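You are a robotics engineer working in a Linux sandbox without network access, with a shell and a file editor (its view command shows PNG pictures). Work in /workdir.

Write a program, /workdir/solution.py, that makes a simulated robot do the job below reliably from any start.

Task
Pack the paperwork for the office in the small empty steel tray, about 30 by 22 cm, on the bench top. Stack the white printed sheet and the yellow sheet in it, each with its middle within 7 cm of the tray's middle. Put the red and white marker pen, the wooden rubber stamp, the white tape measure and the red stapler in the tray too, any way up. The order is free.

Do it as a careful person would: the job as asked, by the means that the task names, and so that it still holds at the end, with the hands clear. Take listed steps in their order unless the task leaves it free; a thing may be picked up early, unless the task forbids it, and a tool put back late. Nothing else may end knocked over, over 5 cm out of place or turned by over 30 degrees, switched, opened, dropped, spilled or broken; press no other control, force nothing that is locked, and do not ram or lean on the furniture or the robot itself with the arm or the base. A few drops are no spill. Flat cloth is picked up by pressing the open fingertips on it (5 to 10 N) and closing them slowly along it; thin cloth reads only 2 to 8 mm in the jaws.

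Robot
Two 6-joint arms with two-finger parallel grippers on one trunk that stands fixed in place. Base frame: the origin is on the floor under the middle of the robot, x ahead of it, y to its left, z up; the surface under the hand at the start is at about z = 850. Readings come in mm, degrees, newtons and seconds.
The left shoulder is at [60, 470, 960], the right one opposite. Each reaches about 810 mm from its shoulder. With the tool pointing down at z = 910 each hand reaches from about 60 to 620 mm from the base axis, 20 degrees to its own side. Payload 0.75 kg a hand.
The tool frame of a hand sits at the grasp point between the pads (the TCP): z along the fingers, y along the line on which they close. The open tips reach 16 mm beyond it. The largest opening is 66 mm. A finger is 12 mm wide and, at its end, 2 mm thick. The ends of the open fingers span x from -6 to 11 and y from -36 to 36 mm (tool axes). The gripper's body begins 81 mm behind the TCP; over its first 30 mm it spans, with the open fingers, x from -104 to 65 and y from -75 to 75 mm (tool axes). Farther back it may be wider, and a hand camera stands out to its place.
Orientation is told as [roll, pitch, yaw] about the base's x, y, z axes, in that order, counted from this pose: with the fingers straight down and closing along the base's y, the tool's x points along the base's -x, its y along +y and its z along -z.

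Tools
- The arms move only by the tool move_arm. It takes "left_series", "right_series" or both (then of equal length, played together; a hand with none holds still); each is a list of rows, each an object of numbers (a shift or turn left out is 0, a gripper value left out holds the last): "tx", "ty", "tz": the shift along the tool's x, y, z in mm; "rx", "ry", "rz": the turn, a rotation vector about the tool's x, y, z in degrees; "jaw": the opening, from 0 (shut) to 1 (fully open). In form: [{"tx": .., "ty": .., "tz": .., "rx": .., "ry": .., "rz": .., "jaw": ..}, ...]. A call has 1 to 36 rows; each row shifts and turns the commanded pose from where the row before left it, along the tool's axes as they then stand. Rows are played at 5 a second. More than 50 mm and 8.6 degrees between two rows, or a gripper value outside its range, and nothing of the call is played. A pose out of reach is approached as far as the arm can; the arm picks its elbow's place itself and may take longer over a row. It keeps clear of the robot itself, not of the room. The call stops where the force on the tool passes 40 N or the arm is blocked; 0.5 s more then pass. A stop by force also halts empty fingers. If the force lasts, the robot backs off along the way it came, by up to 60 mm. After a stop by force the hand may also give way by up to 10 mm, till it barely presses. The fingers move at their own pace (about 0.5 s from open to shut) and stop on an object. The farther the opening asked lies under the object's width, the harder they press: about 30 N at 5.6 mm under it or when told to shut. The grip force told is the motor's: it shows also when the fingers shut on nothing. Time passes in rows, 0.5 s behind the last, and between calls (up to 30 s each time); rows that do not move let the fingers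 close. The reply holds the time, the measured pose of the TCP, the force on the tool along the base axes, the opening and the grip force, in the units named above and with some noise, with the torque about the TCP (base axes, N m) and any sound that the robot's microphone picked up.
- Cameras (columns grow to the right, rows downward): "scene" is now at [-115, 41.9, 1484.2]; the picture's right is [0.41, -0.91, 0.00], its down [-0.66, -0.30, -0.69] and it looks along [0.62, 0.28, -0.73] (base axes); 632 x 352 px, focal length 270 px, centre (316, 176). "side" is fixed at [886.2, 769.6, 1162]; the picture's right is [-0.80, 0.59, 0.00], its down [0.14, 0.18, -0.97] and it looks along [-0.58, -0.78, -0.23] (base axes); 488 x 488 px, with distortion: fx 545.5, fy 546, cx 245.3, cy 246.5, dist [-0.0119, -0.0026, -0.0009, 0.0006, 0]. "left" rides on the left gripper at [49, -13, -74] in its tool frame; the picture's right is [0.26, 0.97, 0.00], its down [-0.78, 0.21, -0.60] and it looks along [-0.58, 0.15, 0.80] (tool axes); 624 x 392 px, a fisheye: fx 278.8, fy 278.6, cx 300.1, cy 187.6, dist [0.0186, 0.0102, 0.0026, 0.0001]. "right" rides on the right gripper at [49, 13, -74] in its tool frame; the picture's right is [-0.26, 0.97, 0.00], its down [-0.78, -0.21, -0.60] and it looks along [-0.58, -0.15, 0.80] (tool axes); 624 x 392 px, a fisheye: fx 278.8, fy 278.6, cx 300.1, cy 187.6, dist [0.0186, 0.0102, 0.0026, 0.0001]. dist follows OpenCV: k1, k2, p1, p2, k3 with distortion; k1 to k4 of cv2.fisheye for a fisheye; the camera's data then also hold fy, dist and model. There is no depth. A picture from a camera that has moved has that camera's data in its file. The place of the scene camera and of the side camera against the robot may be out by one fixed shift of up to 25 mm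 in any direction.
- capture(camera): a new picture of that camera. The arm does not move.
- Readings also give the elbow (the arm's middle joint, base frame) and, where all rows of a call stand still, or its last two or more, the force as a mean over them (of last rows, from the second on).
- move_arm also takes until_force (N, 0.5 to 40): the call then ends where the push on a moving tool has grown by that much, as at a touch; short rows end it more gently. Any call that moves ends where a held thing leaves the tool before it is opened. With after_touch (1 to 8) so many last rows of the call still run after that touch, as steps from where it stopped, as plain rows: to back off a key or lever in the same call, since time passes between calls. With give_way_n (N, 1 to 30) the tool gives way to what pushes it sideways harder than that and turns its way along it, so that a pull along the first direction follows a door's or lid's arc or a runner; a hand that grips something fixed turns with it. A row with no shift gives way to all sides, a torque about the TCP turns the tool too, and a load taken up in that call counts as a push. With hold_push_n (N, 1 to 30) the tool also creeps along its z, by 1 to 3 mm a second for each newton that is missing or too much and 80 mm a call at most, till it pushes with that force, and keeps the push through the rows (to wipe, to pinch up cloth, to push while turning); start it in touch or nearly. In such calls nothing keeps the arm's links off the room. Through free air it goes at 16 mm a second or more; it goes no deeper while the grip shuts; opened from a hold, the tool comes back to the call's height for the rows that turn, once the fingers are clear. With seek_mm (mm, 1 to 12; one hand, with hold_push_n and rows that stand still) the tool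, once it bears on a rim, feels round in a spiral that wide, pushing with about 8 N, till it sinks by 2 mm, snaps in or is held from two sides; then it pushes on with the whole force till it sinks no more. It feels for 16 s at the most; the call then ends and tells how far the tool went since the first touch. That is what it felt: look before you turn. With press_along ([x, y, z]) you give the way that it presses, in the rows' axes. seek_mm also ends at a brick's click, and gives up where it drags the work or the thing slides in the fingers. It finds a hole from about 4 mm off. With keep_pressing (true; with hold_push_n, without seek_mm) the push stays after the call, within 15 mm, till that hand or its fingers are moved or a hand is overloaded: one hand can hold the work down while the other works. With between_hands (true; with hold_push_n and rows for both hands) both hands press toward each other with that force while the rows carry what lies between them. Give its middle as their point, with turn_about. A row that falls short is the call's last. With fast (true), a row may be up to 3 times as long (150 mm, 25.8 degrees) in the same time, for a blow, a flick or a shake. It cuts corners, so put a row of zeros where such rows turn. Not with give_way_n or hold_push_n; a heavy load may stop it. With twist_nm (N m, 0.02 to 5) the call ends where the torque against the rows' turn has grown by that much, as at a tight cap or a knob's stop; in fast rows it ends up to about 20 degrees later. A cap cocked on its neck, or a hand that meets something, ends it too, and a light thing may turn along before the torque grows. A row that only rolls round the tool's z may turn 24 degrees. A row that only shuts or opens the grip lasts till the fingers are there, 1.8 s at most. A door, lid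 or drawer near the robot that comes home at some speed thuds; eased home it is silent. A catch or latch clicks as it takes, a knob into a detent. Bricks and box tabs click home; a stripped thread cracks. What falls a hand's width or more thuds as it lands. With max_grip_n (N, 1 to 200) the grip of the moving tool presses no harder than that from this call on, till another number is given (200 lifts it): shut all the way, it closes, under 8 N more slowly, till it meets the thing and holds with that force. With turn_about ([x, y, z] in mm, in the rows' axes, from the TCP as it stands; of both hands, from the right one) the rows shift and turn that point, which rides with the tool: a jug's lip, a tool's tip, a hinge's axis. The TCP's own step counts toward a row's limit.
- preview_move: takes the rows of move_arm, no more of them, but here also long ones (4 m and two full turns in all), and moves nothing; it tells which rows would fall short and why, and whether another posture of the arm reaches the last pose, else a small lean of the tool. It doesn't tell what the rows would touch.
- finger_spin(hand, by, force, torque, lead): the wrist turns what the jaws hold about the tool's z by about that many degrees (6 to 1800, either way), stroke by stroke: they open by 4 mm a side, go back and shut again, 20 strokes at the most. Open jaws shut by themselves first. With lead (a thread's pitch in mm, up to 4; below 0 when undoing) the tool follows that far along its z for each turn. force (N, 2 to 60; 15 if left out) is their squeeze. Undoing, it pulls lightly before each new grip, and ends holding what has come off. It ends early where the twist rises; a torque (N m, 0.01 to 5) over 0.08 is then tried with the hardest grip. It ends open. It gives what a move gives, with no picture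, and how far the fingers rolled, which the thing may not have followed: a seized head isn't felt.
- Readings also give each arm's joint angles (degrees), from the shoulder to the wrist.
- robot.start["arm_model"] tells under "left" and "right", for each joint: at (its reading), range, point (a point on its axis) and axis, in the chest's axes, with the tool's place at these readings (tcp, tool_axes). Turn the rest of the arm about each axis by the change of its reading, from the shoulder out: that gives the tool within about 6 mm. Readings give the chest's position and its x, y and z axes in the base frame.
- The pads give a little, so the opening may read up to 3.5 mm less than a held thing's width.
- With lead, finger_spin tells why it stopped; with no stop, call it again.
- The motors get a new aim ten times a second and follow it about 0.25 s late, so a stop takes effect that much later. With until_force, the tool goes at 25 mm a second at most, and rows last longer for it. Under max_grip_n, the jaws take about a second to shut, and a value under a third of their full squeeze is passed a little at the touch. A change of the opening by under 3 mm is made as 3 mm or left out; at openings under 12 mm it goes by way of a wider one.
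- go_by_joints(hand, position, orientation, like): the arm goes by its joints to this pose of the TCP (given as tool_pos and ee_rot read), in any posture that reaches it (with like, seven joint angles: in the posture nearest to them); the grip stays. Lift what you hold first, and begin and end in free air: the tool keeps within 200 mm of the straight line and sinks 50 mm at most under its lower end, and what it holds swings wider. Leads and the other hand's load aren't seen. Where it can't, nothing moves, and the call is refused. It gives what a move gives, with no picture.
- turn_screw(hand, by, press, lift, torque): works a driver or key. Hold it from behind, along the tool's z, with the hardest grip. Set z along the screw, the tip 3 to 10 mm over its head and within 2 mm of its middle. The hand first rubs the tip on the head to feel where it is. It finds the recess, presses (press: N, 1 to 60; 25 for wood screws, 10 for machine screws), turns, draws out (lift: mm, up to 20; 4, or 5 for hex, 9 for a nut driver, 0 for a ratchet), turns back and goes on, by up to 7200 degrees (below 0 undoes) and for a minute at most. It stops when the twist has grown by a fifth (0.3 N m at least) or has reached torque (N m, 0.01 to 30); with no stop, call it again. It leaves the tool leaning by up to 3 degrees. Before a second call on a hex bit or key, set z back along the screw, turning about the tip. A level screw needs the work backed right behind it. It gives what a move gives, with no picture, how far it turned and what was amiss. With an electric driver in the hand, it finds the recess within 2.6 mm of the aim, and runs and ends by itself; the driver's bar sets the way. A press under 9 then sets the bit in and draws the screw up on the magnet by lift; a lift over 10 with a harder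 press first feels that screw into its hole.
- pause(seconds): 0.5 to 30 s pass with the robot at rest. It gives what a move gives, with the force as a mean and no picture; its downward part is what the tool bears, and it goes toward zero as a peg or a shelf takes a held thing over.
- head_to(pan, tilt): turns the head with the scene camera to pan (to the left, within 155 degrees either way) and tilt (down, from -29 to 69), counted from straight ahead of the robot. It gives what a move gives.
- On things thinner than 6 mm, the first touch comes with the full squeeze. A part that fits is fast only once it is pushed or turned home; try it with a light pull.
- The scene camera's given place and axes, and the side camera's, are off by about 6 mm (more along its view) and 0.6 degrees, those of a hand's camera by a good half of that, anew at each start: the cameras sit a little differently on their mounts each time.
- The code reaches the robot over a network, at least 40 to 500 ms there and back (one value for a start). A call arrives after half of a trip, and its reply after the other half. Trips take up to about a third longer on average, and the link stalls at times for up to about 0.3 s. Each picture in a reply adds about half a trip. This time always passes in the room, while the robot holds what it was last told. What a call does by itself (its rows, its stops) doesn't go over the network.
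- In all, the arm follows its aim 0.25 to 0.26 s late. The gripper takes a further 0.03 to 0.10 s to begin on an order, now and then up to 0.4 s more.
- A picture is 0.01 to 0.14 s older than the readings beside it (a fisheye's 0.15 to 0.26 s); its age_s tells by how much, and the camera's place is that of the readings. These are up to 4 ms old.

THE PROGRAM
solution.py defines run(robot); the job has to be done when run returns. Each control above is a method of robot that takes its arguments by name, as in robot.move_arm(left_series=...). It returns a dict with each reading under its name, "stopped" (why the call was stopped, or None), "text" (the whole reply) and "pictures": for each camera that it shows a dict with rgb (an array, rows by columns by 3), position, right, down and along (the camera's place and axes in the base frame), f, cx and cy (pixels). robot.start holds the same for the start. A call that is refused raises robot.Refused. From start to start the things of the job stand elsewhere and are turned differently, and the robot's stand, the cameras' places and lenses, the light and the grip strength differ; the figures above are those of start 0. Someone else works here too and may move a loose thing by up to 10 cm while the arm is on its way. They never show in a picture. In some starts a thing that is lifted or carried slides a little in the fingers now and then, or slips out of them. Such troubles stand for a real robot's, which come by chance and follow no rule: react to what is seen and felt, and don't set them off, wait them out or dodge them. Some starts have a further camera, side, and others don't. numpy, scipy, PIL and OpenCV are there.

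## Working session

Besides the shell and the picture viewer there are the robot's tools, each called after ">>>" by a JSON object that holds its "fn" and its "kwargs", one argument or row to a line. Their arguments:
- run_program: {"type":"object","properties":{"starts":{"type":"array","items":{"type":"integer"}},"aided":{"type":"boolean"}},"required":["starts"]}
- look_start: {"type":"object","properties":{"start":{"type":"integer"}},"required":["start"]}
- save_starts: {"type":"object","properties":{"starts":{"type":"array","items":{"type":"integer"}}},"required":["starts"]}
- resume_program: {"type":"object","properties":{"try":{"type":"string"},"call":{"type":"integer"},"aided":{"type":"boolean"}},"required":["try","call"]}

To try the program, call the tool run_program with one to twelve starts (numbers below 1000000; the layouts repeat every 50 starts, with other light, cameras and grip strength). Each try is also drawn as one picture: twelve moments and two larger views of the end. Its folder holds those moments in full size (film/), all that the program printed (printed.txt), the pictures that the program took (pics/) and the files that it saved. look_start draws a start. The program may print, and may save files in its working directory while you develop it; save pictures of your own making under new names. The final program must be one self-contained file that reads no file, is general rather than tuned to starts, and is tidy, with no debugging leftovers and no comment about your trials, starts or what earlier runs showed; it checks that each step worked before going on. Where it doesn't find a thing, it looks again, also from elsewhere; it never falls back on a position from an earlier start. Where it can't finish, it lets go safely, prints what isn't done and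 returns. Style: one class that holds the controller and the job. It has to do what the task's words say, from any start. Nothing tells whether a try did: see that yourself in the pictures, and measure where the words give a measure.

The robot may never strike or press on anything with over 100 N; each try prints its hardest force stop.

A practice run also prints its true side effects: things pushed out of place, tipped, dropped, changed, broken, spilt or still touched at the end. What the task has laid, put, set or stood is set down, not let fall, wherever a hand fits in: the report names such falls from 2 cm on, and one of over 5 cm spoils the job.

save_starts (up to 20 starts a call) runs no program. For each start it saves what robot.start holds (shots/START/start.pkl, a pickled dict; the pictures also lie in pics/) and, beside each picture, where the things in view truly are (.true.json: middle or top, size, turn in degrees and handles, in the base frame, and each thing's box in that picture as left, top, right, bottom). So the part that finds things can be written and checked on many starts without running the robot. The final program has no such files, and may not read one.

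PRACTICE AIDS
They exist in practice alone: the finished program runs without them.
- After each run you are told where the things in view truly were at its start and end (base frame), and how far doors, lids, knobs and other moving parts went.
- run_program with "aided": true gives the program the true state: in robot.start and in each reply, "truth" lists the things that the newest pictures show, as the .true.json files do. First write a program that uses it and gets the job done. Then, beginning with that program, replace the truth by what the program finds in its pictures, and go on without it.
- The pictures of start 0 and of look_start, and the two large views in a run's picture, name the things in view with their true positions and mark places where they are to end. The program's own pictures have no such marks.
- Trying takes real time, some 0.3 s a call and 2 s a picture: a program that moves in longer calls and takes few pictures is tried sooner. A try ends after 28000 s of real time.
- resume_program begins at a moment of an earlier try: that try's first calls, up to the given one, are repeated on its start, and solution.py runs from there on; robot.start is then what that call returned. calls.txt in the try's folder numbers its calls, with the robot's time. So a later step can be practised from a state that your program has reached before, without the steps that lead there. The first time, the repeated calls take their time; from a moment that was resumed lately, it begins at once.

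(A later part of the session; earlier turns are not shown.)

>>> {"fn": "run_program", "kwargs": {
  "starts": [11,12,16,17,18,19],
  "aided": true
}}

```text
start 11: the program crashed; ended at 277 s after 136 calls; force stops 0; side effects: marker was dropped, not set down; marker pen was let fall 7 cm into its place; picture: runs/014_start11/film.png
truly, at the start (base frame, mm): cube test sheet middle [410.0, -140.0, 850.0], its own corners [[493.0, -42.0, 850.0], [345.0, -29.0, 850.0], [327.0, -238.0, 850.0], [475.0, -251.0, 850.0]], 100% lying open; sample tray middle [399.0, 94.0, 872.0], turned -2.0 degrees; delivery note middle [410.0, 340.0, 850.0], its own corners [[471.0, 453.0, 850.0], [324.0, 435.0, 850.0], [349.0, 227.0, 850.0], [496.0, 245.0, 850.0]], 100% lying open; marker pen middle [544.0, -370.0, 859.0], turned 154.0 degrees; rubber stamp middle [388.0, -390.0, 889.0], turned 82.0 degrees; stapler middle [669.0, -159.0, 866.0], turned -158.0 degrees; tape measure middle [589.0, 193.0, 883.0], turned -98.0 degrees; stapler arm middle [668.0, -160.0, 891.0], turned to -0.0 degrees (shut 0.0, open 9.0); rebound hammer plunger middle [700.0, 218.0, 875.0], slid to -0.0 (shut 0.0, open 60.0); mould oil pot middle [730.0, 80.0, 872.0], turned -90.0 degrees
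truly, at the end (base frame, mm): cube test sheet middle [434.0, 89.0, 861.0], its own corners [[533.0, 11.0, 867.0], [540.0, 159.0, 855.0], [335.0, 166.0, 879.0], [330.0, 19.0, 875.0]], 100% lying open; sample tray middle [399.0, 94.0, 872.0], turned -2.0 degrees; delivery note middle [421.0, 95.0, 865.0], its own corners [[527.0, 32.0, 864.0], [510.0, 178.0, 855.0], [318.0, 159.0, 887.0], [330.0, 12.0, 875.0]], 96% lying open; marker pen middle [455.0, -153.0, 859.0], turned -179.0 degrees; rubber stamp middle [388.0, -390.0, 889.0], turned 82.0 degrees; stapler middle [669.0, -159.0, 866.0], turned -158.0 degrees; tape measure middle [471.0, 117.0, 888.0], turned -105.0 degrees; stapler arm middle [668.0, -160.0, 891.0], turned to -0.0 degrees (shut 0.0, open 9.0); duster middle [415.0, 765.0, 863.0], its own corners [[476.0, 837.0, 852.0], [487.0, 762.0, 856.0], [332.0, 723.0, 851.0], [366.0, 818.0, 851.0]], 36% lying open; mould oil pot middle [730.0, 80.0, 872.0], turned -90.0 degrees; rebound hammer middle [700.0, 370.0, 877.0], turned -90.0 degrees
truly, parts that move: stapler arm turns from 0 (shut) to 9 (open) degrees: -0 at the start, -0 to -0 on the way, -0 at the end; rebound hammer plunger slides from 0 (shut) to 60 (open) mm: -0 at the start, -0 to -0 on the way, -0 at the end; bench scale tare button slides from 0 (shut) to 2 (open) mm: -0 at the start, -0 to -0 on the way, -0 at the end; ultrasonic pulse tester sliding probe slides from 0 (shut) to 46 (open) mm: 0 at the start, 0 to 0 on the way, 0 at the end; ultrasonic pulse tester power switch turns from 0 (shut) to 60 (open) degrees: 0 at the start, 0 to 0 on the way, 0 at the end; ultrasonic pulse tester pulse button slides from 0 (shut) to 4 (open) mm: -0 at the start, -0 to -0 on the way, -0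 at the end; cube height gauge jaw slides from 0 (shut) to 80 (open) mm: 0.3 at the start, 0.3 to 0.3 on the way, 0.3 at the end; tag printer lid turns from 0 (shut) to 85 (open) degrees: -0 at the start, -0 to -0 on the way, -0 at the end
Traceback (most recent call last):
  File "solution.py", line 1244, in run
    try: experiment(d)
         ~~~~~~~~~~^^^
  File "solution.py", line 1277, in experiment
    d.do_job()
    ~~~~~~~~^^
  File "solution.py", line 1144, in do_job
    self.pack(name)
    ~~~~~~~~~^^^^^^
  File "solution.py", line 1275, in pack2
    return pack(name)
  File "solution.py", line 1135, in pack
    self.transfer(plan)
    ~~~~~~~~~~~~~^^^^^^
  File "solution.py", line 1120, in transfer
    self.seek(name, spot)
              ^^^^
NameError: name 'name' is not defined

start 12: the program crashed; ended at 186 s after 78 calls; force stops 0; side effects: none; picture: runs/014_start12/film.png
truly, at the start (base frame, mm): cube test sheet middle [410.0, -40.0, 850.0], its own corners [[493.0, 58.0, 850.0], [345.0, 71.0, 850.0], [327.0, -138.0, 850.0], [475.0, -151.0, 850.0]], 100% lying open; sample tray middle [440.0, 200.0, 872.0], turned 0.0 degrees; delivery note middle [410.0, 440.0, 850.0], its own corners [[471.0, 553.0, 850.0], [324.0, 535.0, 850.0], [349.0, 327.0, 850.0], [496.0, 345.0, 850.0]], 100% lying open; marker pen middle [518.0, -326.0, 859.0], turned -16.0 degrees; rubber stamp middle [382.0, -281.0, 889.0], turned 168.0 degrees; stapler middle [573.0, -107.0, 866.0], turned 171.0 degrees; tape measure middle [641.0, 243.0, 883.0], turned -90.0 degrees; stapler arm middle [572.0, -107.0, 891.0], turned to -0.0 degrees (shut 0.0, open 9.0); rebound hammer plunger middle [700.0, 318.0, 875.0], slid to -0.0 (shut 0.0, open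 60.0); mould oil pot middle [730.0, 180.0, 872.0], turned -90.0 degrees
truly, at the end (base frame, mm): cube test sheet middle [433.0, 92.0, 873.0], its own corners [[505.0, 181.0, 854.0], [357.0, 178.0, 857.0], [361.0, 3.0, 850.0], [509.0, 7.0, 850.0]], 85% lying open; sample tray middle [440.0, 200.0, 872.0], turned 0.0 degrees; delivery note middle [410.0, 440.0, 850.0], its own corners [[471.0, 553.0, 850.0], [324.0, 535.0, 850.0], [349.0, 327.0, 850.0], [496.0, 345.0, 850.0]], 100% lying open; marker pen middle [518.0, -326.0, 859.0], turned -16.0 degrees; rubber stamp middle [382.0, -281.0, 889.0], turned 168.0 degrees; stapler middle [573.0, -107.0, 866.0], turned 171.0 degrees; tape measure middle [641.0, 243.0, 883.0], turned -90.0 degrees; probe thermometer middle [340.0, -620.0, 860.0], turned -90.0 degrees; cover meter middle [450.0, -681.0, 893.0], turned -90.0 degrees; mould of fresh concrete middle [640.0, -500.0, 906.0], turned -90.0 degrees; mould of fresh concrete middle [640.0, -670.0, 906.0], turned -90.0 degrees; concrete cube middle [400.0, -850.0, 900.0], turned -90.0 degrees; stapler arm middle [572.0, -107.0, 891.0], turned to -0.0 degrees (shut 0.0, open 9.0)
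truly, parts that move: stapler arm turns from 0 (shut) to 9 (open) degrees: -0 at the start, -0 to -0 on the way, -0 at the end; rebound hammer plunger slides from 0 (shut) to 60 (open) mm: -0 at the start, -0 to -0 on the way, -0 at the end; ultrasonic pulse tester sliding probe slides from 0 (shut) to 46 (open) mm: 0 at the start, 0 to 0 on the way, 0 at the end; ultrasonic pulse tester power switch turns from 0 (shut) to 60 (open) degrees: 0 at the start, 0 to 0 on the way, 0 at the end; ultrasonic pulse tester pulse button slides from 0 (shut) to 4 (open) mm: -0 at the start, -0 to -0 on the way, -0 at the end; cube height gauge jaw slides from 0 (shut) to 80 (open) mm: 0.3 at the start, 0.3 to 0.3 on the way, 0.3 at the end; bench scale tare button slides from 0 (shut) to 2 (open) mm: -0 at the start, -0 to -0 on the way, -0 at the end; tag printer print button slides from 0 (shut) to 4 (open) mm: -0 at the start, -0 to -0 on the way, -0 at the end
Traceback (most recent call last):
  File "solution.py", line 1244, in run
    try: experiment(d)
         ~~~~~~~~~~^^^
  File "solution.py", line 1277, in experiment
    d.do_job()
    ~~~~~~~~^^
  File "solution.py", line 1144, in do_job
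    self.pack(name)
    ~~~~~~~~~^^^^^^
  File "solution.py", line 1275, in pack2
    return pack(name)
  File "solution.py", line 1135, in pack
    self.transfer(plan)
    ~~~~~~~~~~~~~^^^^^^
  File "solution.py", line 1120, in transfer
    self.seek(name, spot)
              ^^^^
NameError: name 'name' is not defined

start 16: the program crashed; ended at 220 s after 99 calls; force stops 0; side effects: none; picture: runs/014_start16/film.png
truly, at the start (base frame, mm): cube test sheet middle [410.0, -90.0, 850.0], its own corners [[493.0, 8.0, 850.0], [345.0, 21.0, 850.0], [327.0, -188.0, 850.0], [475.0, -201.0, 850.0]], 100% lying open; sample tray middle [440.0, 150.0, 872.0], turned 0.0 degrees; delivery note middle [410.0, 390.0, 850.0], its own corners [[471.0, 503.0, 850.0], [324.0, 485.0, 850.0], [349.0, 277.0, 850.0], [496.0, 295.0, 850.0]], 100% lying open; marker pen middle [514.0, -328.0, 859.0], turned 21.0 degrees; rubber stamp middle [405.0, -275.0, 889.0], turned 61.0 degrees; stapler middle [604.0, -5.0, 866.0], turned 172.0 degrees; tape measure middle [617.0, 379.0, 883.0], turned -139.0 degrees; rebound hammer plunger middle [700.0, 267.0, 875.0], slid to -0.0 (shut 0.0, open 60.0); stapler arm middle [603.0, -5.0, 891.0], turned to -0.0 degrees (shut 0.0, open 9.0); rebound hammer middle [700.0, 420.0, 877.0], turned -90.0 degrees; mould oil pot middle [730.0, 130.0, 872.0], turned -90.0 degrees
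truly, at the end (base frame, mm): cube test sheet middle [443.0, 151.0, 862.0], its own corners [[539.0, 89.0, 855.0], [523.0, 236.0, 861.0], [343.0, 213.0, 854.0], [359.0, 67.0, 863.0]], 88% lying open; sample tray middle [440.0, 150.0, 872.0], turned 0.0 degrees; delivery note middle [413.0, 359.0, 852.0], its own corners [[492.0, 450.0, 850.0], [344.0, 458.0, 850.0], [335.0, 268.0, 850.0], [482.0, 261.0, 850.0]], 93% lying open; marker pen middle [514.0, -328.0, 859.0], turned 21.0 degrees; rubber stamp middle [405.0, -275.0, 889.0], turned 61.0 degrees; stapler middle [604.0, -5.0, 866.0], turned 172.0 degrees; tape measure middle [617.0, 379.0, 883.0], turned -139.0 degrees; probe thermometer middle [340.0, -670.0, 860.0], turned -90.0 degrees; cover meter middle [450.0, -731.0, 893.0], turned -90.0 degrees; mould of fresh concrete middle [640.0, -550.0, 906.0], turned -90.0 degrees; mould of fresh concrete middle [640.0, -720.0, 906.0], turned -90.0 degrees; rebound hammer plunger middle [700.0, 267.0, 875.0], slid to -0.0 (shut 0.0, open 60.0); rebound hammer middle [700.0, 420.0, 877.0], turned -90.0 degrees; concrete cube middle [400.0, -900.0, 900.0], turned -90.0 degrees; bench scale tare button middle [744.0, -410.0, 914.0], slid to -0.0 (shut 0.0, open 2.0)
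truly, parts that move: rebound hammer plunger slides from 0 (shut) to 60 (open) mm: -0 at the start, -0 to -0 on the way, -0 at the end; stapler arm turns from 0 (shut) to 9 (open) degrees: -0 at the start, -0 to -0 on the way, -0 at the end; bench scale tare button slides from 0 (shut) to 2 (open) mm: -0 at the start, -0 to -0 on the way, -0 at the end; ultrasonic pulse tester sliding probe slides from 0 (shut) to 46 (open) mm: 0 at the start, 0 to 0 on the way, 0 at the end; ultrasonic pulse tester pulse button slides from 0 (shut) to 4 (open) mm: -0 at the start, -0 to -0 on the way, -0 at the end; ultrasonic pulse tester power switch turns from 0 (shut) to 60 (open) degrees: 0 at the start, 0 to 0 on the way, 0 at the end; cube height gauge jaw slides from 0 (shut) to 80 (open) mm: 0.3 at the start, 0.3 to 0.3 on the way, 0.3 at the end; tag printer print button slides from 0 (shut) to 4 (open) mm: -0 at the start, -0 to -0 on the way, -0 at the end
Traceback (most recent call last):
  File "solution.py", line 1244, in run
    try: experiment(d)
         ~~~~~~~~~~^^^
  File "solution.py", line 1277, in experiment
    d.do_job()
    ~~~~~~~~^^
  File "solution.py", line 1144, in do_job
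    self.pack(name)
    ~~~~~~~~~^^^^^^
  File "solution.py", line 1275, in pack2
    return pack(name)
  File "solution.py", line 1135, in pack
    self.transfer(plan)
    ~~~~~~~~~~~~~^^^^^^
  File "solution.py", line 1120, in transfer
    self.seek(name, spot)
              ^^^^
NameError: name 'name' is not defined

start 17: the program crashed; ended at 348 s after 159 calls; force stops 0; side effects: stapler was dropped, not set down; stapler was let fall 7 cm into its place; picture: runs/014_start17/film.png
truly, at the start (base frame, mm): cube test sheet middle [360.0, -190.0, 850.0], its own corners [[443.0, -92.0, 850.0], [295.0, -79.0, 850.0], [277.0, -288.0, 850.0], [425.0, -301.0, 850.0]], 100% lying open; sample tray middle [344.0, 51.0, 872.0], turned -178.0 degrees; delivery note middle [360.0, 290.0, 850.0], its own corners [[421.0, 403.0, 850.0], [274.0, 385.0, 850.0], [299.0, 177.0, 850.0], [446.0, 195.0, 850.0]], 100% lying open; marker pen middle [516.0, -422.0, 859.0], turned -135.0 degrees; rubber stamp middle [327.0, -364.0, 889.0], turned 151.0 degrees; stapler middle [670.0, -168.0, 866.0], turned -2.0 degrees; tape measure middle [518.0, 243.0, 883.0], turned 180.0 degrees; stapler arm middle [671.0, -168.0, 891.0], turned to -0.0 degrees (shut 0.0, open 9.0); rebound hammer plunger middle [650.0, 168.0, 875.0], slid to -0.0 (shut 0.0, open 60.0); bench scale tare button middle [694.0, -510.0, 914.0], slid to -0.0 (shut 0.0, open 2.0); mould oil pot middle [680.0, 30.0, 872.0], turned -90.0 degrees
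truly, at the end (base frame, mm): cube test sheet middle [376.0, 35.0, 858.0], its own corners [[281.0, 120.0, 854.0], [266.0, -28.0, 855.0], [468.0, -51.0, 872.0], [489.0, 95.0, 858.0]], 100% lying open; sample tray middle [344.0, 51.0, 872.0], turned -178.0 degrees; delivery note middle [362.0, 50.0, 859.0], its own corners [[471.0, -10.0, 868.0], [451.0, 135.0, 854.0], [255.0, 114.0, 855.0], [269.0, -33.0, 856.0]], 97% lying open; marker pen middle [269.0, 58.0, 863.0], turned -71.0 degrees; rubber stamp middle [327.0, -364.0, 889.0], turned 151.0 degrees; stapler middle [515.0, -83.0, 866.0], turned 0.0 degrees; tape measure middle [412.0, 78.0, 888.0], turned 154.0 degrees; stapler arm middle [517.0, -83.0, 891.0], turned to -0.0 degrees (shut 0.0, open 9.0); mould oil pot middle [680.0, 30.0, 872.0], turned -90.0 degrees; duster middle [365.0, 715.0, 863.0], its own corners [[426.0, 787.0, 852.0], [437.0, 712.0, 856.0], [282.0, 673.0, 851.0], [316.0, 768.0, 851.0]], 36% lying open; rebound hammer plunger middle [650.0, 168.0, 875.0], slid to -0.0 (shut 0.0, open 60.0); cube height gauge jaw middle [913.0, -110.0, 1069.0], slid to 0.3 (shut 0.0, open 80.0); ultrasonic pulse tester sliding probe middle [820.0, 145.0, 914.0], slid to 0.0 (shut 0.0, open 46.0); rebound hammer middle [650.0, 320.0, 877.0], turned -90.0 degrees
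truly, parts that move: stapler arm turns from 0 (shut) to 9 (open) degrees: -0 at the start, -0 to -0 on the way, -0 at the end; rebound hammer plunger slides from 0 (shut) to 60 (open) mm: -0 at the start, -0 to -0 on the way, -0 at the end; bench scale tare button slides from 0 (shut) to 2 (open) mm: -0 at the start, -0 to -0 on the way, -0 at the end; ultrasonic pulse tester sliding probe slides from 0 (shut) to 46 (open) mm: 0 at the start, 0 to 0 on the way, 0 at the end; ultrasonic pulse tester pulse button slides from 0 (shut) to 4 (open) mm: -0 at the start, -0 to -0 on the way, -0 at the end; reference stone chest basalt drawer slides from 0 (shut) to 270 (open) mm: 0 at the start, 0 to 0 on the way, 0 at the end; ultrasonic pulse tester power switch turns from 0 (shut) to 60 (open) degrees: 0 at the start, 0 to 0 on the way, 0 at the end; cube height gauge jaw slides from 0 (shut) to 80 (open) mm: 0.3 at the start, 0.3 to 0.3 on the way, 0.3 at the end
Traceback (most recent call last):
  File "solution.py", line 1244, in run
    try: experiment(d)
         ~~~~~~~~~~^^^
  File "solution.py", line 1277, in experiment
    d.do_job()
    ~~~~~~~~^^
  File "solution.py", line 1144, in do_job
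    self.pack(name)
    ~~~~~~~~~^^^^^^
  File "solution.py", line 1275, in pack2
    return pack(name)
  File "solution.py", line 1135, in pack
    self.transfer(plan)
    ~~~~~~~~~~~~~^^^^^^
  File "solution.py", line 1120, in transfer
    self.seek(name, spot)
              ^^^^
NameError: name 'name' is not defined

start 18: the program crashed; ended at 238 s after 116 calls; force stops 0; side effects: tape measure was dropped, not set down; tape measure was let fall 6 cm into its place; picture: runs/014_start18/film.png
truly, at the start (base frame, mm): cube test sheet middle [360.0, -90.0, 850.0], its own corners [[443.0, 8.0, 850.0], [295.0, 21.0, 850.0], [277.0, -188.0, 850.0], [425.0, -201.0, 850.0]], 100% lying open; sample tray middle [390.0, 150.0, 872.0], turned 0.0 degrees; delivery note middle [360.0, 390.0, 850.0], its own corners [[421.0, 503.0, 850.0], [274.0, 485.0, 850.0], [299.0, 277.0, 850.0], [446.0, 295.0, 850.0]], 100% lying open; marker pen middle [560.0, -272.0, 859.0], turned 114.0 degrees; rubber stamp middle [367.0, -275.0, 889.0], turned -176.0 degrees; stapler middle [594.0, -118.0, 866.0], turned 23.0 degrees; tape measure middle [589.0, 212.0, 883.0], turned 106.0 degrees; stapler arm middle [595.0, -118.0, 891.0], turned to -0.0 degrees (shut 0.0, open 9.0); rebound hammer plunger middle [650.0, 267.0, 875.0], slid to -0.0 (shut 0.0, open 60.0); mould oil pot middle [680.0, 130.0, 872.0], turned -90.0 degrees
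truly, at the end (base frame, mm): cube test sheet middle [422.0, 157.0, 857.0], its own corners [[317.0, 225.0, 862.0], [327.0, 88.0, 878.0], [526.0, 84.0, 854.0], [525.0, 232.0, 854.0]], 98% lying open; sample tray middle [390.0, 151.0, 872.0], turned 0.0 degrees; delivery note middle [392.0, 154.0, 868.0], its own corners [[490.0, 88.0, 854.0], [478.0, 235.0, 855.0], [294.0, 221.0, 885.0], [309.0, 75.0, 896.0]], 89% lying open; marker pen middle [560.0, -272.0, 859.0], turned 114.0 degrees; rubber stamp middle [367.0, -275.0, 889.0], turned -176.0 degrees; stapler middle [594.0, -118.0, 866.0], turned 23.0 degrees; tape measure middle [590.0, 65.0, 884.0], turned -77.0 degrees; rebound hammer plunger middle [650.0, 267.0, 875.0], slid to -0.0 (shut 0.0, open 60.0); mould oil pot middle [680.0, 130.0, 872.0], turned -90.0 degrees; probe thermometer middle [290.0, -670.0, 860.0], turned -90.0 degrees; rebound hammer middle [650.0, 420.0, 877.0], turned -90.0 degrees; ultrasonic pulse tester sliding probe middle [820.0, 244.0, 914.0], slid to 0.0 (shut 0.0, open 46.0); mould of fresh concrete middle [590.0, -550.0, 906.0], turned -90.0 degrees; cover meter middle [400.0, -731.0, 893.0], turned -90.0 degrees; mould of fresh concrete middle [590.0, -720.0, 906.0], turned -90.0 degrees; stapler arm middle [595.0, -118.0, 891.0], turned to -0.0 degrees (shut 0.0, open 9.0)
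truly, parts that move: stapler arm turns from 0 (shut) to 9 (open) degrees: -0 at the start, -0 to -0 on the way, -0 at the end; rebound hammer plunger slides from 0 (shut) to 60 (open) mm: -0 at the start, -0 to -0 on the way, -0 at the end; bench scale tare button slides from 0 (shut) to 2 (open) mm: -0 at the start, -0 to -0 on the way, -0 at the end; ultrasonic pulse tester sliding probe slides from 0 (shut) to 46 (open) mm: 0 at the start, 0 to 0 on the way, 0 at the end; ultrasonic pulse tester power switch turns from 0 (shut) to 60 (open) degrees: 0 at the start, 0 to 0 on the way, 0 at the end; ultrasonic pulse tester pulse button slides from 0 (shut) to 4 (open) mm: -0 at the start, -0 to -0 on the way, -0 at the end; cube height gauge jaw slides from 0 (shut) to 80 (open) mm: 0.3 at the start, 0.3 to 0.3 on the way, 0.3 at the end; tag printer print button slides from 0 (shut) to 4 (open) mm: -0 at the start, -0 to -0 on the way, -0 at the end
Traceback (most recent call last):
  File "solution.py", line 1244, in run
    try: experiment(d)
         ~~~~~~~~~~^^^
  File "solution.py", line 1277, in experiment
    d.do_job()
    ~~~~~~~~^^
  File "solution.py", line 1144, in do_job
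    self.pack(name)
    ~~~~~~~~~^^^^^^
  File "solution.py", line 1275, in pack2
    return pack(name)
  File "solution.py", line 1135, in pack
    self.transfer(plan)
    ~~~~~~~~~~~~~^^^^^^
  File "solution.py", line 1120, in transfer
    self.seek(name, spot)
              ^^^^
NameError: name 'name' is not defined

start 19: the program crashed; ended at 204 s after 97 calls; force stops 0; side effects: none; picture: runs/014_start19/film.png
truly, at the start (base frame, mm): cube test sheet middle [360.0, -40.0, 850.0], its own corners [[443.0, 58.0, 850.0], [295.0, 71.0, 850.0], [277.0, -138.0, 850.0], [425.0, -151.0, 850.0]], 100% lying open; sample tray middle [390.0, 200.0, 872.0], turned 0.0 degrees; delivery note middle [360.0, 440.0, 850.0], its own corners [[421.0, 553.0, 850.0], [274.0, 535.0, 850.0], [299.0, 327.0, 850.0], [446.0, 345.0, 850.0]], 100% lying open; marker pen middle [501.0, -268.0, 859.0], turned 18.0 degrees; rubber stamp middle [332.0, -346.0, 889.0], turned 116.0 degrees; stapler middle [641.0, 0.0, 866.0], turned -173.0 degrees; tape measure middle [588.0, 269.0, 883.0], turned 64.0 degrees; stapler arm middle [640.0, 0.0, 891.0], turned to -0.0 degrees (shut 0.0, open 9.0); rebound hammer plunger middle [650.0, 317.0, 875.0], slid to -0.0 (shut 0.0, open 60.0); mould oil pot middle [680.0, 180.0, 872.0], turned -90.0 degrees
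truly, at the end (base frame, mm): cube test sheet middle [395.0, 204.0, 869.0], its own corners [[308.0, 287.0, 888.0], [292.0, 140.0, 891.0], [485.0, 122.0, 887.0], [498.0, 269.0, 884.0]], 95% lying open; sample tray middle [390.0, 200.0, 872.0], turned 0.0 degrees; delivery note middle [385.0, 313.0, 883.0], its own corners [[475.0, 376.0, 850.0], [331.0, 410.0, 850.0], [296.0, 237.0, 896.0], [437.0, 216.0, 860.0]], 83% lying open; marker pen middle [501.0, -268.0, 859.0], turned 18.0 degrees; rubber stamp middle [332.0, -346.0, 889.0], turned 116.0 degrees; stapler middle [641.0, 0.0, 866.0], turned -173.0 degrees; tape measure middle [588.0, 269.0, 883.0], turned 64.0 degrees; probe thermometer middle [290.0, -620.0, 860.0], turned -90.0 degrees; cover meter middle [400.0, -681.0, 893.0], turned -90.0 degrees; mould of fresh concrete middle [590.0, -500.0, 906.0], turned -90.0 degrees; mould of fresh concrete middle [590.0, -670.0, 906.0], turned -90.0 degrees; concrete cube middle [350.0, -850.0, 900.0], turned -90.0 degrees; rebound hammer plunger middle [650.0, 317.0, 875.0], slid to -0.0 (shut 0.0, open 60.0); bench scale tare button middle [694.0, -360.0, 914.0], slid to -0.0 (shut 0.0, open 2.0); rebound hammer middle [650.0, 470.0, 877.0], turned -90.0 degrees; mould oil pot middle [680.0, 180.0, 872.0], turned -90.0 degrees
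truly, parts that move: stapler arm turns from 0 (shut) to 9 (open) degrees: -0 at the start, -0 to -0 on the way, -0 at the end; rebound hammer plunger slides from 0 (shut) to 60 (open) mm: -0 at the start, -0 to -0 on the way, -0 at the end; bench scale tare button slides from 0 (shut) to 2 (open) mm: -0 at the start, -0 to -0 on the way, -0 at the end; ultrasonic pulse tester sliding probe slides from 0 (shut) to 46 (open) mm: 0 at the start, 0 to 0 on the way, 0 at the end; ultrasonic pulse tester power switch turns from 0 (shut) to 60 (open) degrees: 0 at the start, 0 to 0 on the way, 0 at the end; ultrasonic pulse tester pulse button slides from 0 (shut) to 4 (open) mm: -0 at the start, -0 to -0 on the way, -0 at the end; cube height gauge jaw slides from 0 (shut) to 80 (open) mm: 0.3 at the start, 0.3 to 0.3 on the way, 0.3 at the end; tag printer print button slides from 0 (shut) to 4 (open) mm: -0 at the start, -0 to -0 on the way, -0 at the end
Traceback (most recent call last):
  File "solution.py", line 1244, in run
    try: experiment(d)
         ~~~~~~~~~~^^^
  File "solution.py", line 1277, in experiment
    d.do_job()
    ~~~~~~~~^^
  File "solution.py", line 1144, in do_job
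    self.pack(name)
    ~~~~~~~~~^^^^^^
  File "solution.py", line 1275, in pack2
    return pack(name)
  File "solution.py", line 1135, in pack
    self.transfer(plan)
    ~~~~~~~~~~~~~^^^^^^
  File "solution.py", line 1120, in transfer
    self.seek(name, spot)
              ^^^^
NameError: name 'name' is not defined
```

```bash
cd /workdir && cat tools/build.sh && wc -l src/*.py && cat src/60_job.py
```

```text
#!/bin/bash
# build.sh [experiment.py]   (no argument: final build)
cd /workdir
cat src/[0-8]*.py > core.py
if [ -z "$1" ]; then cat src/*.py > solution.py; else cat core.py tools/devtail.py $1 > solution.py; fi
python3 -c "import ast;ast.parse(open('solution.py').read())"
awk 'length>120{print FILENAME":"FNR" too long"}' src/*.py
  106 src/00_head.py
  192 src/10_motion.py
  181 src/20_camera.py
  175 src/30_find.py
   84 src/40_map.py
  142 src/50_plan.py
  104 src/55_track.py
  168 src/60_job.py
    4 src/90_run.py
 1156 total
    # ------------------------------------------------------------------ handling

    def approach(self, plan, sure):
        """Goes over a thing and corrects the grasp by a picture; False if that belies a place that is not sure."""
        hand, thing = plan.hand, self.things[plan.name]
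        above = self.raised(hand, plan.place, plan.axes, plan.hover)
        if not self.travel(hand, self.inverse(hand, above, plan.axes)[0]):
            return False
        if not self.confirm(plan.name, self.look(hand)):
            return sure
        seen = self.things[plan.name]
        spin = self.turn("z", seen.yaw - thing.yaw)
        plan.place, plan.axes = seen.place + spin @ (plan.place - thing.place), spin @ plan.axes
        return True

    def lower_to(self, hand, place, axes, leeway):
        """Comes down to a pose in stages, making up for the arm's lag; False if held up by more than the leeway."""
        for rise, step in ((22, 14), (0, 7)):
            self.take_up_lag(hand)
            for _ in range(2):
                if self.line_to(hand, self.raised(hand, place, axes, rise), axes, step):
                    break
            if self.pose(hand)[0][2] > place[2] + rise + leeway:
                return False
        return True

    def rub(self, hand, opening):
        """Presses the fingertips on a sheet and slowly moves them together or apart."""
        for _ in range(3):
            self.press(hand, SHEET_PRESS)
            if self.set_opening(hand, opening, step=3.4):
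                break
        self.press(hand, -SHEET_PRESS)

    def holds(self, plan):
        least, most = (0.5, 8) if plan.flat else (0.6 * plan.width, plan.width + 15)
        return least < self.opening(plan.hand) < most

    def take(self, plan):
        """Comes down on a thing and pinches or grips it; returns whether it is held as planned."""
        hand = plan.hand
        self.set_opening(hand, plan.opening)
        if not self.lower_to(hand, plan.place, plan.axes, 12):
            return False
        if plan.flat:
            self.rub(hand, 0)
            return self.holds(plan)
        self.set_opening(hand, plan.width - 4, step=6)
        self.set_opening(hand, 0)
        return self.holds(plan) and self.off_centre(self.things[plan.name], self.look(hand)) < 30

    def haul(self, plan):
        """Slides the held thing a little toward the shoulder, by the freest way."""
        inward = (SHOULDER[plan.hand] - plan.place) * (1, 1, 0)
        angles = np.arange(-45, 46, 15)
        steps = 22 * self.turn("z", angles) @ inward / np.linalg.norm(inward) / np.cos(np.radians(angles))[:, None]
        gaps = [self.clearance(plan.field, plan.place + n * steps, plan.axes[None], plan.balls) for n in (1, 2)]
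        step = steps[np.argmax(np.min(gaps, 0, initial=30) - abs(angles) / 8)]
        self.line_to(plan.hand, plan.place, plan.axes, 7)
        plan.place = plan.place + step
        self.note_shift(plan.name, step[:2])
        self.line_to(plan.hand, plan.place, plan.axes, 4)

    def lift(self, plan):
        """Lifts the held thing to the start of its route; if it is too far out for the shoulder, draws it nearer."""
        hand = plan.hand
        for _ in range(7):
            shoulder = self.joints(hand)[1]
            self.line_to(hand, *self.forward(hand, plan.route[0]), 14)
            if not self.holds(plan):
                break
            if self.joints(hand)[1] < plan.route[0][1] + 2.5:
                self.take_up_lag(hand)
                return True
            if self.joints(hand)[1] > shoulder - 1.5:
                self.haul(plan)
                route = self.route(plan)
                plan.route = plan.route if route is None else route
        return False

    def turn_back(self, plan):
        passed = abs(plan.route - self.goal[plan.hand]).sum(1).argmin()
        self.pass_along(plan.hand, self.even_path(plan.hand, plan.route[passed::-1]))

    def deliver(self, plan):
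        """Carries the held thing along its route and lowers it, to another spot if the tray has been moved."""
        hand = plan.hand
        for _ in range(3):
            if not (self.lift(plan) and self.pass_along(hand, plan.route[1:]) and self.holds(plan)):
                break
            if not (plan.in_tray and self.tray_moved(self.look(hand))):
                return self.lower_to(hand, plan.end_place, plan.end_axes, 25) and self.holds(plan)
            self.turn_back(plan)
            amended = self.plan_for(plan.name, [plan])
            if amended is None:
                break
            vars(plan).update(vars(amended))
        return False

    def let_go(self, plan):
        """Opens the fingers, smoothing out a sheet with them, and withdraws upward."""
        hand = plan.hand
        if plan.flat and self.holds(plan):
            self.rub(hand, SHEET_SPREAD)
        else:
            self.set_opening(hand, max(plan.width, self.opening(hand)) + 18, step=5.5)
        place, axes = self.pose(hand)
        self.line_to(hand, self.raised(hand, place, axes, plan.hover), axes, 14)
        self.set_opening(hand, FULL_OPENING)

    def check_delivery(self, plan):
        """Looks where a thing that has been set down really lies; if it is hidden, it counts as where it was let go."""
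        name, thing, view = plan.name, self.things[plan.name], self.look(plan.hand)
        self.things[name] = laid = self.lay(thing.kind, thing.attitude, plan.end_spot, plan.end_yaw)
        if plan.in_tray:
            self.tray_moved(view)
        if plan.flat:
            self.spot_in(name, [view], laid.spot, 130)
        if not (self.packed(name) if plan.flat else self.confirm(name, view)):
            self.spot_in(name, [view] + self.look_around(laid.spot), laid.spot, 130)
        self.things.setdefault(name, laid)

    def transfer(self, plan):
        """Takes a thing and sets it down as planned, or else where it was; then finds out where it is."""
        hand = plan.hand
        taken = self.take(plan)
        delivered = taken and self.deliver(plan)
        if taken and not delivered and self.holds(plan):
            self.turn_back(plan)
            self.lower_to(hand, plan.place, plan.axes, np.inf)
        spot = self.pose(hand)[0][:2]
        self.let_go(plan)
        if delivered:
            self.check_delivery(plan)
        else:
            self.seek(name, spot)

    # ------------------------------------------------------------------ the job

    def pack(self, name):
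        """Brings one thing into the tray, trying other grasps where one fails."""
        tried, sure = [], False
        for _ in range(ATTEMPTS):
            if not {name, "tray"} <= set(self.things) or self.packed(name):
                return
            thing, plan = self.things[name], self.plan(name, tried)
            if plan is None:
                return
            if self.approach(plan, sure):
                tried.append((plan.hand, plan.place, plan.axes))
                self.transfer(plan)
            else:
                self.seek(name, thing.spot)
            sure = name in self.things and self.apart(self.things[name], thing) < 15

    def do_job(self):
        self.take_stock()
        for group in (SHEETS, SOLIDS):
            for name in group:
                self.pack(name)
            if not all(map(self.packed, group)):
                self.take_stock()
                for name in group:
                    self.pack(name)
        for hand in HANDS:
            self.travel(hand, PARKED)
        left_out = [name for name in ITEMS if not self.packed(name)]
        print("Not in the tray: " + ", ".join(left_out) if left_out else "Everything is in the tray.")
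```

```bash
cd /workdir && cat src/55_track.py src/50_plan.py src/90_run.py
```

```text
    # ------------------------------------------------------------------ keeping track of things

    @staticmethod
    def apart(first, second):
        return np.linalg.norm(first.spot - second.spot)

    def note_shift(self, name, shift):
        thing = self.things[name]
        self.things[name] = self.lay(thing.kind, thing.attitude, thing.spot + shift, thing.yaw)

    def packed(self, name):
        if name not in self.things or "tray" not in self.things:
            return False
        if name in SHEETS:
            return self.apart(self.things[name], self.things["tray"]) < SHEET_LEEWAY
        return self.tray_margin(self.surface(self.things[name])).min() > -6

    def spot_in(self, name, views, near=(0, 0), reach=np.inf):
        """Looks for a thing in these views, within reach of a spot; notes a good match and returns the best."""
        def allowed(spots):
            return (np.linalg.norm(spots - near, axis=-1) < reach) & (spots[..., 0] > 200) & (spots[..., 0] < 860)

        def on_bare_bench(spots):
            taken = [self.things[other].spot for other in ("tray",) + SHEETS if other in self.things]
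            return np.all([allowed(spots)] + [np.linalg.norm(spots - spot, axis=-1) > 150 for spot in taken], 0)

        self.things.pop(name, None)
        match = self.find("sheet", views, on_bare_bench) if name in SHEETS else self.find(name, views, allowed)
        if self.good(match):
            self.things[name] = match
        elif name in SHEETS and "tray" in self.things:
            # Paper hardly stands out from the steel, but its print does.
            ink = self.find("print", views, lambda spots: allowed(spots) & (self.tray_margin(spots) > -60))
            if self.good(ink) and SHEETS[int(self.tint(ink, views) > YELLOW_TINT)] == name:
                self.things[name] = self.lay("sheet", ink.attitude, ink.spot, ink.yaw)
        return match

    def seek_widely(self, name, views):
        """Looks for a thing all over the bench, and takes a closer look at a doubtful match."""
        match = self.spot_in(name, views)
        if match and name not in self.things:
            self.spot_in(name, self.look_around(match.spot), match.spot, NEARBY)

    def seek(self, name, near):
        """Finds a thing anew: first around a spot, then all over the bench."""
        self.spot_in(name, self.look_around(near), near, NEARBY)
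        if name not in self.things:
            self.seek_widely(name, self.survey())

    def confirm(self, name, view):
        """Whether a view shows the thing where it is thought to be; if so, its place is corrected."""
        thing = self.things[name]
        close = self.fit(thing, [view], np.degrees(np.arange(-6, 7, 2) / thing.radius), 16, 1.5, leash=50)
        loose = self.fit(thing, [view], [0], 70, 2.0, leash=500)
        if not self.good(close, 0.8) or self.apart(close, thing) > 12 or self.apart(loose, thing) > 28:
            return False
        self.things[name] = close
        return True

    def off_centre(self, thing, view):
        """By how much a gripped thing with red parts lies along its length from where it should."""
        shifts, errors = np.arange(-60, 61, 10), []
        for shift in shifts:
            drawing = np.zeros_like(view.clear)
            for colour, points in self.shape(thing.kind, 10):
                if colour == "red":
                    pixels = self.project(view, thing.place + (points + (shift, 0, 0)) @ thing.axes.T)
                    cv2.fillConvexPoly(drawing, cv2.convexHull(np.int32(pixels)), 1)
            errors.append(500 + np.count_nonzero((drawing != (self.colours(view)["red"] > 100)) * view.clear))
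        return abs(shifts[np.argmin(errors * (1 + (shifts / 50) ** 2))])

    def tray_moved(self, view):
        """Whether the tray has been moved; if so, notes the new place of it and of what it holds."""
        old = self.things["tray"]
        in_place = self.confirm("tray", view)
        self.things["tray"] = old
        if in_place:
            return False
        views = [view, self.look("scene")]
        new = self.refine(self.fit(old, views, range(-24, 25, 2), 111, 3.0), views)
        if not self.good(new, 0.8) or new.score < self.refine(old, views).score + 0.1:
            return False
        for name in filter(self.packed, ITEMS):
            self.note_shift(name, new.spot - old.spot)
        self.things["tray"] = new
        return True

    def take_stock(self):
        """Surveys the bench, calibrates, finds the tray and what is not in it yet, and maps all else."""
        views = self.survey()
        if not self.calibrate(views):
            return
        wanted = [name for name in ITEMS if not self.packed(name)]
        self.things = {name: self.things[name] for name in ITEMS if name not in wanted}
        for name in ["tray"] + wanted:
            self.seek_widely(name, views)
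        found = [self.things[name] for name in wanted if name in self.things]
        sheets = [thing for thing in found if thing.kind == "sheet"]
        if len(sheets) == len(SHEETS):
            self.things.update(zip(SHEETS, sorted(sheets, key=lambda sheet: self.tint(sheet, views))))
        if found and "tray" in self.things:
            self.front = min(self.front, *(self.surface(thing)[:, 0].min() for thing in found))
            self.ground = self.map_ground(views)

    # ------------------------------------------------------------------ planning

    def tray_margin(self, points):
        """How far points lie inside the tray's walls; negative outside."""
        tray = self.things["tray"]
        return (TRAY_HALF - abs((points[..., :2] - tray.spot) @ tray.axes[:2, :2])).min(-1)

    @staticmethod
    def raised(hand, places, axes, rise, limit=FULL_REACH):
        """Where the tool comes from or goes to: above these places in the plane of its pads, and not much farther out."""
        way = (0, 0, 1) - axes[..., 2:, 1] * axes[..., 1]
        low = places - axes[..., 2] * HAND_LENGTH - SHOULDER[hand]
        high = low + rise * way / way[..., 2:]
        limit = np.maximum(np.linalg.norm(low, axis=-1, keepdims=True) + rise / 100, limit)
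        share = np.sqrt(limit ** 2 - high[..., 2:] ** 2) / np.linalg.norm(high[..., :2], axis=-1, keepdims=True)
        return places + high - low - high * (1, 1, 0) * np.maximum(1 - share, 0)

    def strain(self, hand, places, axes):
        """A penalty for poses near the arm's limits; infinite where the pose or the way to it is out of reach."""
        joints, reached = self.inverse(hand, np.stack([places, self.raised(hand, places, axes, HOVER)]), axes)
        read = joints - self.offsets[hand][:6]
        spare = np.minimum(read - JOINT_LOW, JOINT_HIGH - read).min((0, -1))
        penalty = (np.maximum(46 - joints[0, ..., 2], 0) / 8) ** 2 + np.maximum(6 - spare, 0) / 2
        return np.where(reached.all(0), penalty, np.inf)

    def crowding(self, hand, field, places, axes, balls, wanted):
        """A penalty for coming nearer to obstacles than wanted, at these poses or on the way to them."""
        gap = np.min([self.clearance(field, self.raised(hand, places, axes, rise), axes, balls) for rise in (0, 20, 45)], 0)
        return 4 * (1 - np.clip(gap / wanted, 0, 1)) ** 2 + 3 * np.maximum(4 - gap, 0)

    def grasps(self, hand, thing, field, others):
        """The better ways for a hand to take a thing."""
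        flexible = thing.kind in ("stapler", "tape measure")
        leans = np.array(list(product(range(-60, 61, 5), range(-40, 41, 8) if flexible else [0],
                                      (0, -10, 10, -20, 20) if flexible else [0])))
        turns = self.turn("z", leans[:, 2]) @ self.turn("x", leans[:, 1]) @ self.turn("y", 180 + leans[:, 0])
        awkward = (leans[:, 0] / (20 if thing.kind == "sheet" else 30)) ** 2 + abs(leans[:, 1]) / 5 + abs(leans[:, 2]) / 7
        floor = BENCH + TRAY_FLOOR * (self.tray_margin(thing.spot) > 0) + (1 if thing.kind == "sheet" else 3)
        options = []
        for point, closing, width, penalty in GRIPS[thing.kind]:
            if closing is None:
                headings = np.arange(0, 360, 15)
            elif abs(thing.axes[2, closing]) < 0.3:
                headings = np.degrees(np.arctan2(*thing.axes[1::-1, closing])) + np.array([90, -90])
            else:
                continue
            axes = (self.turn("z", headings)[:, None] @ turns).reshape(-1, 3, 3)
            places = thing.place + thing.axes @ point - axes @ PAD
            opening = min(width + 30, FULL_OPENING)
            balls = self.hand_balls(opening)
            places[:, 2] = np.maximum(places[:, 2], floor - (axes[:, 2] @ balls[balls[:, 3] == 0, :3].T).min(1))
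            costs = penalty + np.tile(awkward, len(headings)) + self.strain(hand, places, axes)
            keep = np.flatnonzero(np.isfinite(costs))
            costs[keep] += (self.crowding(hand, field, places[keep], axes[keep], balls, 9)
                            + self.crowding(hand, others, places[keep], axes[keep], balls, 20))
            options += [SimpleNamespace(hand=hand, place=places[n], axes=axes[n], width=width, opening=opening,
                                        cost=costs[n], lean=leans[n % len(leans)]) for n in keep]
        options.sort(key=lambda grasp: grasp.cost)
        return [grasp for pitch in set(leans[:, 0]) for grasp in [g for g in options if g.lean[0] == pitch][:3]]

    def resting_places(self, thing, in_tray):
        """Spots, turns about the vertical and penalties for setting a thing down in the tray or else beside it."""
        tray = self.things["tray"]
        if in_tray:
            step = 8 if thing.kind == "sheet" else 14
            spots = tray.spot + step * np.array(list(product(range(-9, 10), range(-6, 7)))) @ tray.axes[:2, :2].T
        else:
            spots = np.array(list(product(self.front + np.arange(10, 280, 18), tray.spot[1] - np.arange(130, 400, 18))))
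        yaws = np.add.outer((0, 180), range(-12, 13, 4)).ravel() if thing.kind == "sheet" else np.arange(0, 360, 15)
        turns = np.tile(tray.yaw + yaws - thing.yaw, len(spots))
        spots = spots.repeat(len(yaws), 0)
        rim = cv2.convexHull(np.float32(self.surface(thing)[:, :2] - thing.spot))[:, 0]
        rims = spots[:, None] + rim @ self.turn("z", -turns)[:, :2, :2]
        reach = spots - SHOULDER["left"][:2]
        distance = np.linalg.norm(reach, axis=1)
        if in_tray:
            keep = self.tray_margin(rims).min(1) > 10
            if thing.kind == "sheet":
                costs = (np.linalg.norm(spots - tray.spot, axis=1) / 30) ** 2
            else:
                costs = (900 - np.linalg.norm(spots - SHOULDER["right"][:2], axis=1)) / 250
                costs += abs(self.tray_margin(spots) - 75) / 40
        else:
            keep = rims[..., 0].min(1) > self.front - 15
            across = np.sin(np.radians(thing.yaw + turns) - np.arctan2(reach[:, 1], reach[:, 0]))
            costs = 7 + np.maximum(distance - 550, 0) / 40 * (1 + 2 * across ** 2)
        return spots[keep], turns[keep], costs[keep]

    def route(self, plan):
        """The lowest free way from the grasp to the release that keeps the thing level, as joint angles, or None."""
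        hand, ends = plan.hand, ((plan.place, plan.axes), (plan.end_place, plan.end_axes))
        rolls = [self.inverse(hand, *end)[0] @ (1, 0, 0, 0, 0, -1) * SIDE[hand] for end in ends]
        turn = plan.turn + 360 * round((rolls[1] - rolls[0] - plan.turn) / 360)
        for rise in [SHEET_HOVER] if plan.flat else [30, 48, 66, 84, 102, 130]:
            start, end = (self.raised(hand, place, axes, rise, limit) - axes[:, 2] * HAND_LENGTH
                          for (place, axes), limit in zip(ends, (EASY_REACH, FULL_REACH)))
            shares = np.r_[0, self.ease(np.linalg.norm(end - start) / 26 + abs(turn) / 8)]
            axes = self.turn("z", shares * turn) @ plan.axes
            places = start + shares[:, None] * (end - start) + axes[..., 2] * HAND_LENGTH
            joints, reached = self.inverse(hand, places, axes)
            if (reached.all() and abs(np.diff(joints, axis=0)).max() < 40
                    and self.clearance(plan.field, places, axes, plan.balls).min() > CARRY_GAP):
                return joints
        return None

    def plan_for(self, name, grasps):
        """The best way to bring a thing by one of these grasps into the tray, or else nearer to it; or None."""
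        thing, field = self.things[name], self.distances(without=name)
        resting = {in_tray: self.resting_places(thing, in_tray) for in_tray in (True, False)}
        best, bound = None, 60
        for grasp, in_tray in product(sorted(grasps, key=lambda grasp: grasp.cost), resting):
            hand, (spots, turns, costs) = grasp.hand, resting[in_tray]
            spins, foot = self.turn("z", turns), np.r_[thing.spot, BENCH]
            places = np.insert(spots, 2, BENCH + TRAY_FLOOR * in_tray, axis=1) + spins @ (grasp.place - foot)
            axes = spins @ grasp.axes
            roll = self.inverse(hand, places, axes)[0][:, 5] - self.inverse(hand, grasp.place, grasp.axes)[0][5]
            costs = costs + grasp.cost + self.strain(hand, places, axes) + abs(roll) / 150
            keep = np.flatnonzero(costs < bound)
            load = np.insert((self.surface(thing, 22) - grasp.place) @ grasp.axes, 3, 0, axis=1)
            balls = np.r_[self.hand_balls(grasp.width + 18), load]
            costs[keep] += self.crowding(hand, field, places[keep], axes[keep], balls, 20)
            for n in keep[np.argsort(costs[keep])[:12]]:
                if costs[n] >= bound:
                    break
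                plan = SimpleNamespace(**dict(
                    vars(grasp), end_place=places[n], end_axes=axes[n], end_spot=spots[n], end_yaw=thing.yaw + turns[n],
                    turn=turns[n], in_tray=in_tray, field=field, balls=balls, name=name, flat=name in SHEETS,
                    hover=SHEET_HOVER if name in SHEETS else HOVER))
                plan.route = self.route(plan)
                if plan.route is not None:
                    best, bound = plan, costs[n]
        return best

    def plan(self, name, tried):
        """The best plan for a thing among all grasps, with those like the ones tried counting as worse."""
        fields = self.distances(), self.distances(without=name)
        grasps = [grasp for hand in HANDS for grasp in self.grasps(hand, self.things[name], *fields)]
        for grasp, (hand, place, axes) in product(grasps, tried):
            if grasp.hand == hand and np.linalg.norm(grasp.place - place) < 20:
                grasp.cost += max(1.5 - np.linalg.norm(self.untwist(axes.T @ grasp.axes)) / 20, 0)
        return self.plan_for(name, grasps)



def run(robot):
    Packer(robot).do_job()
```

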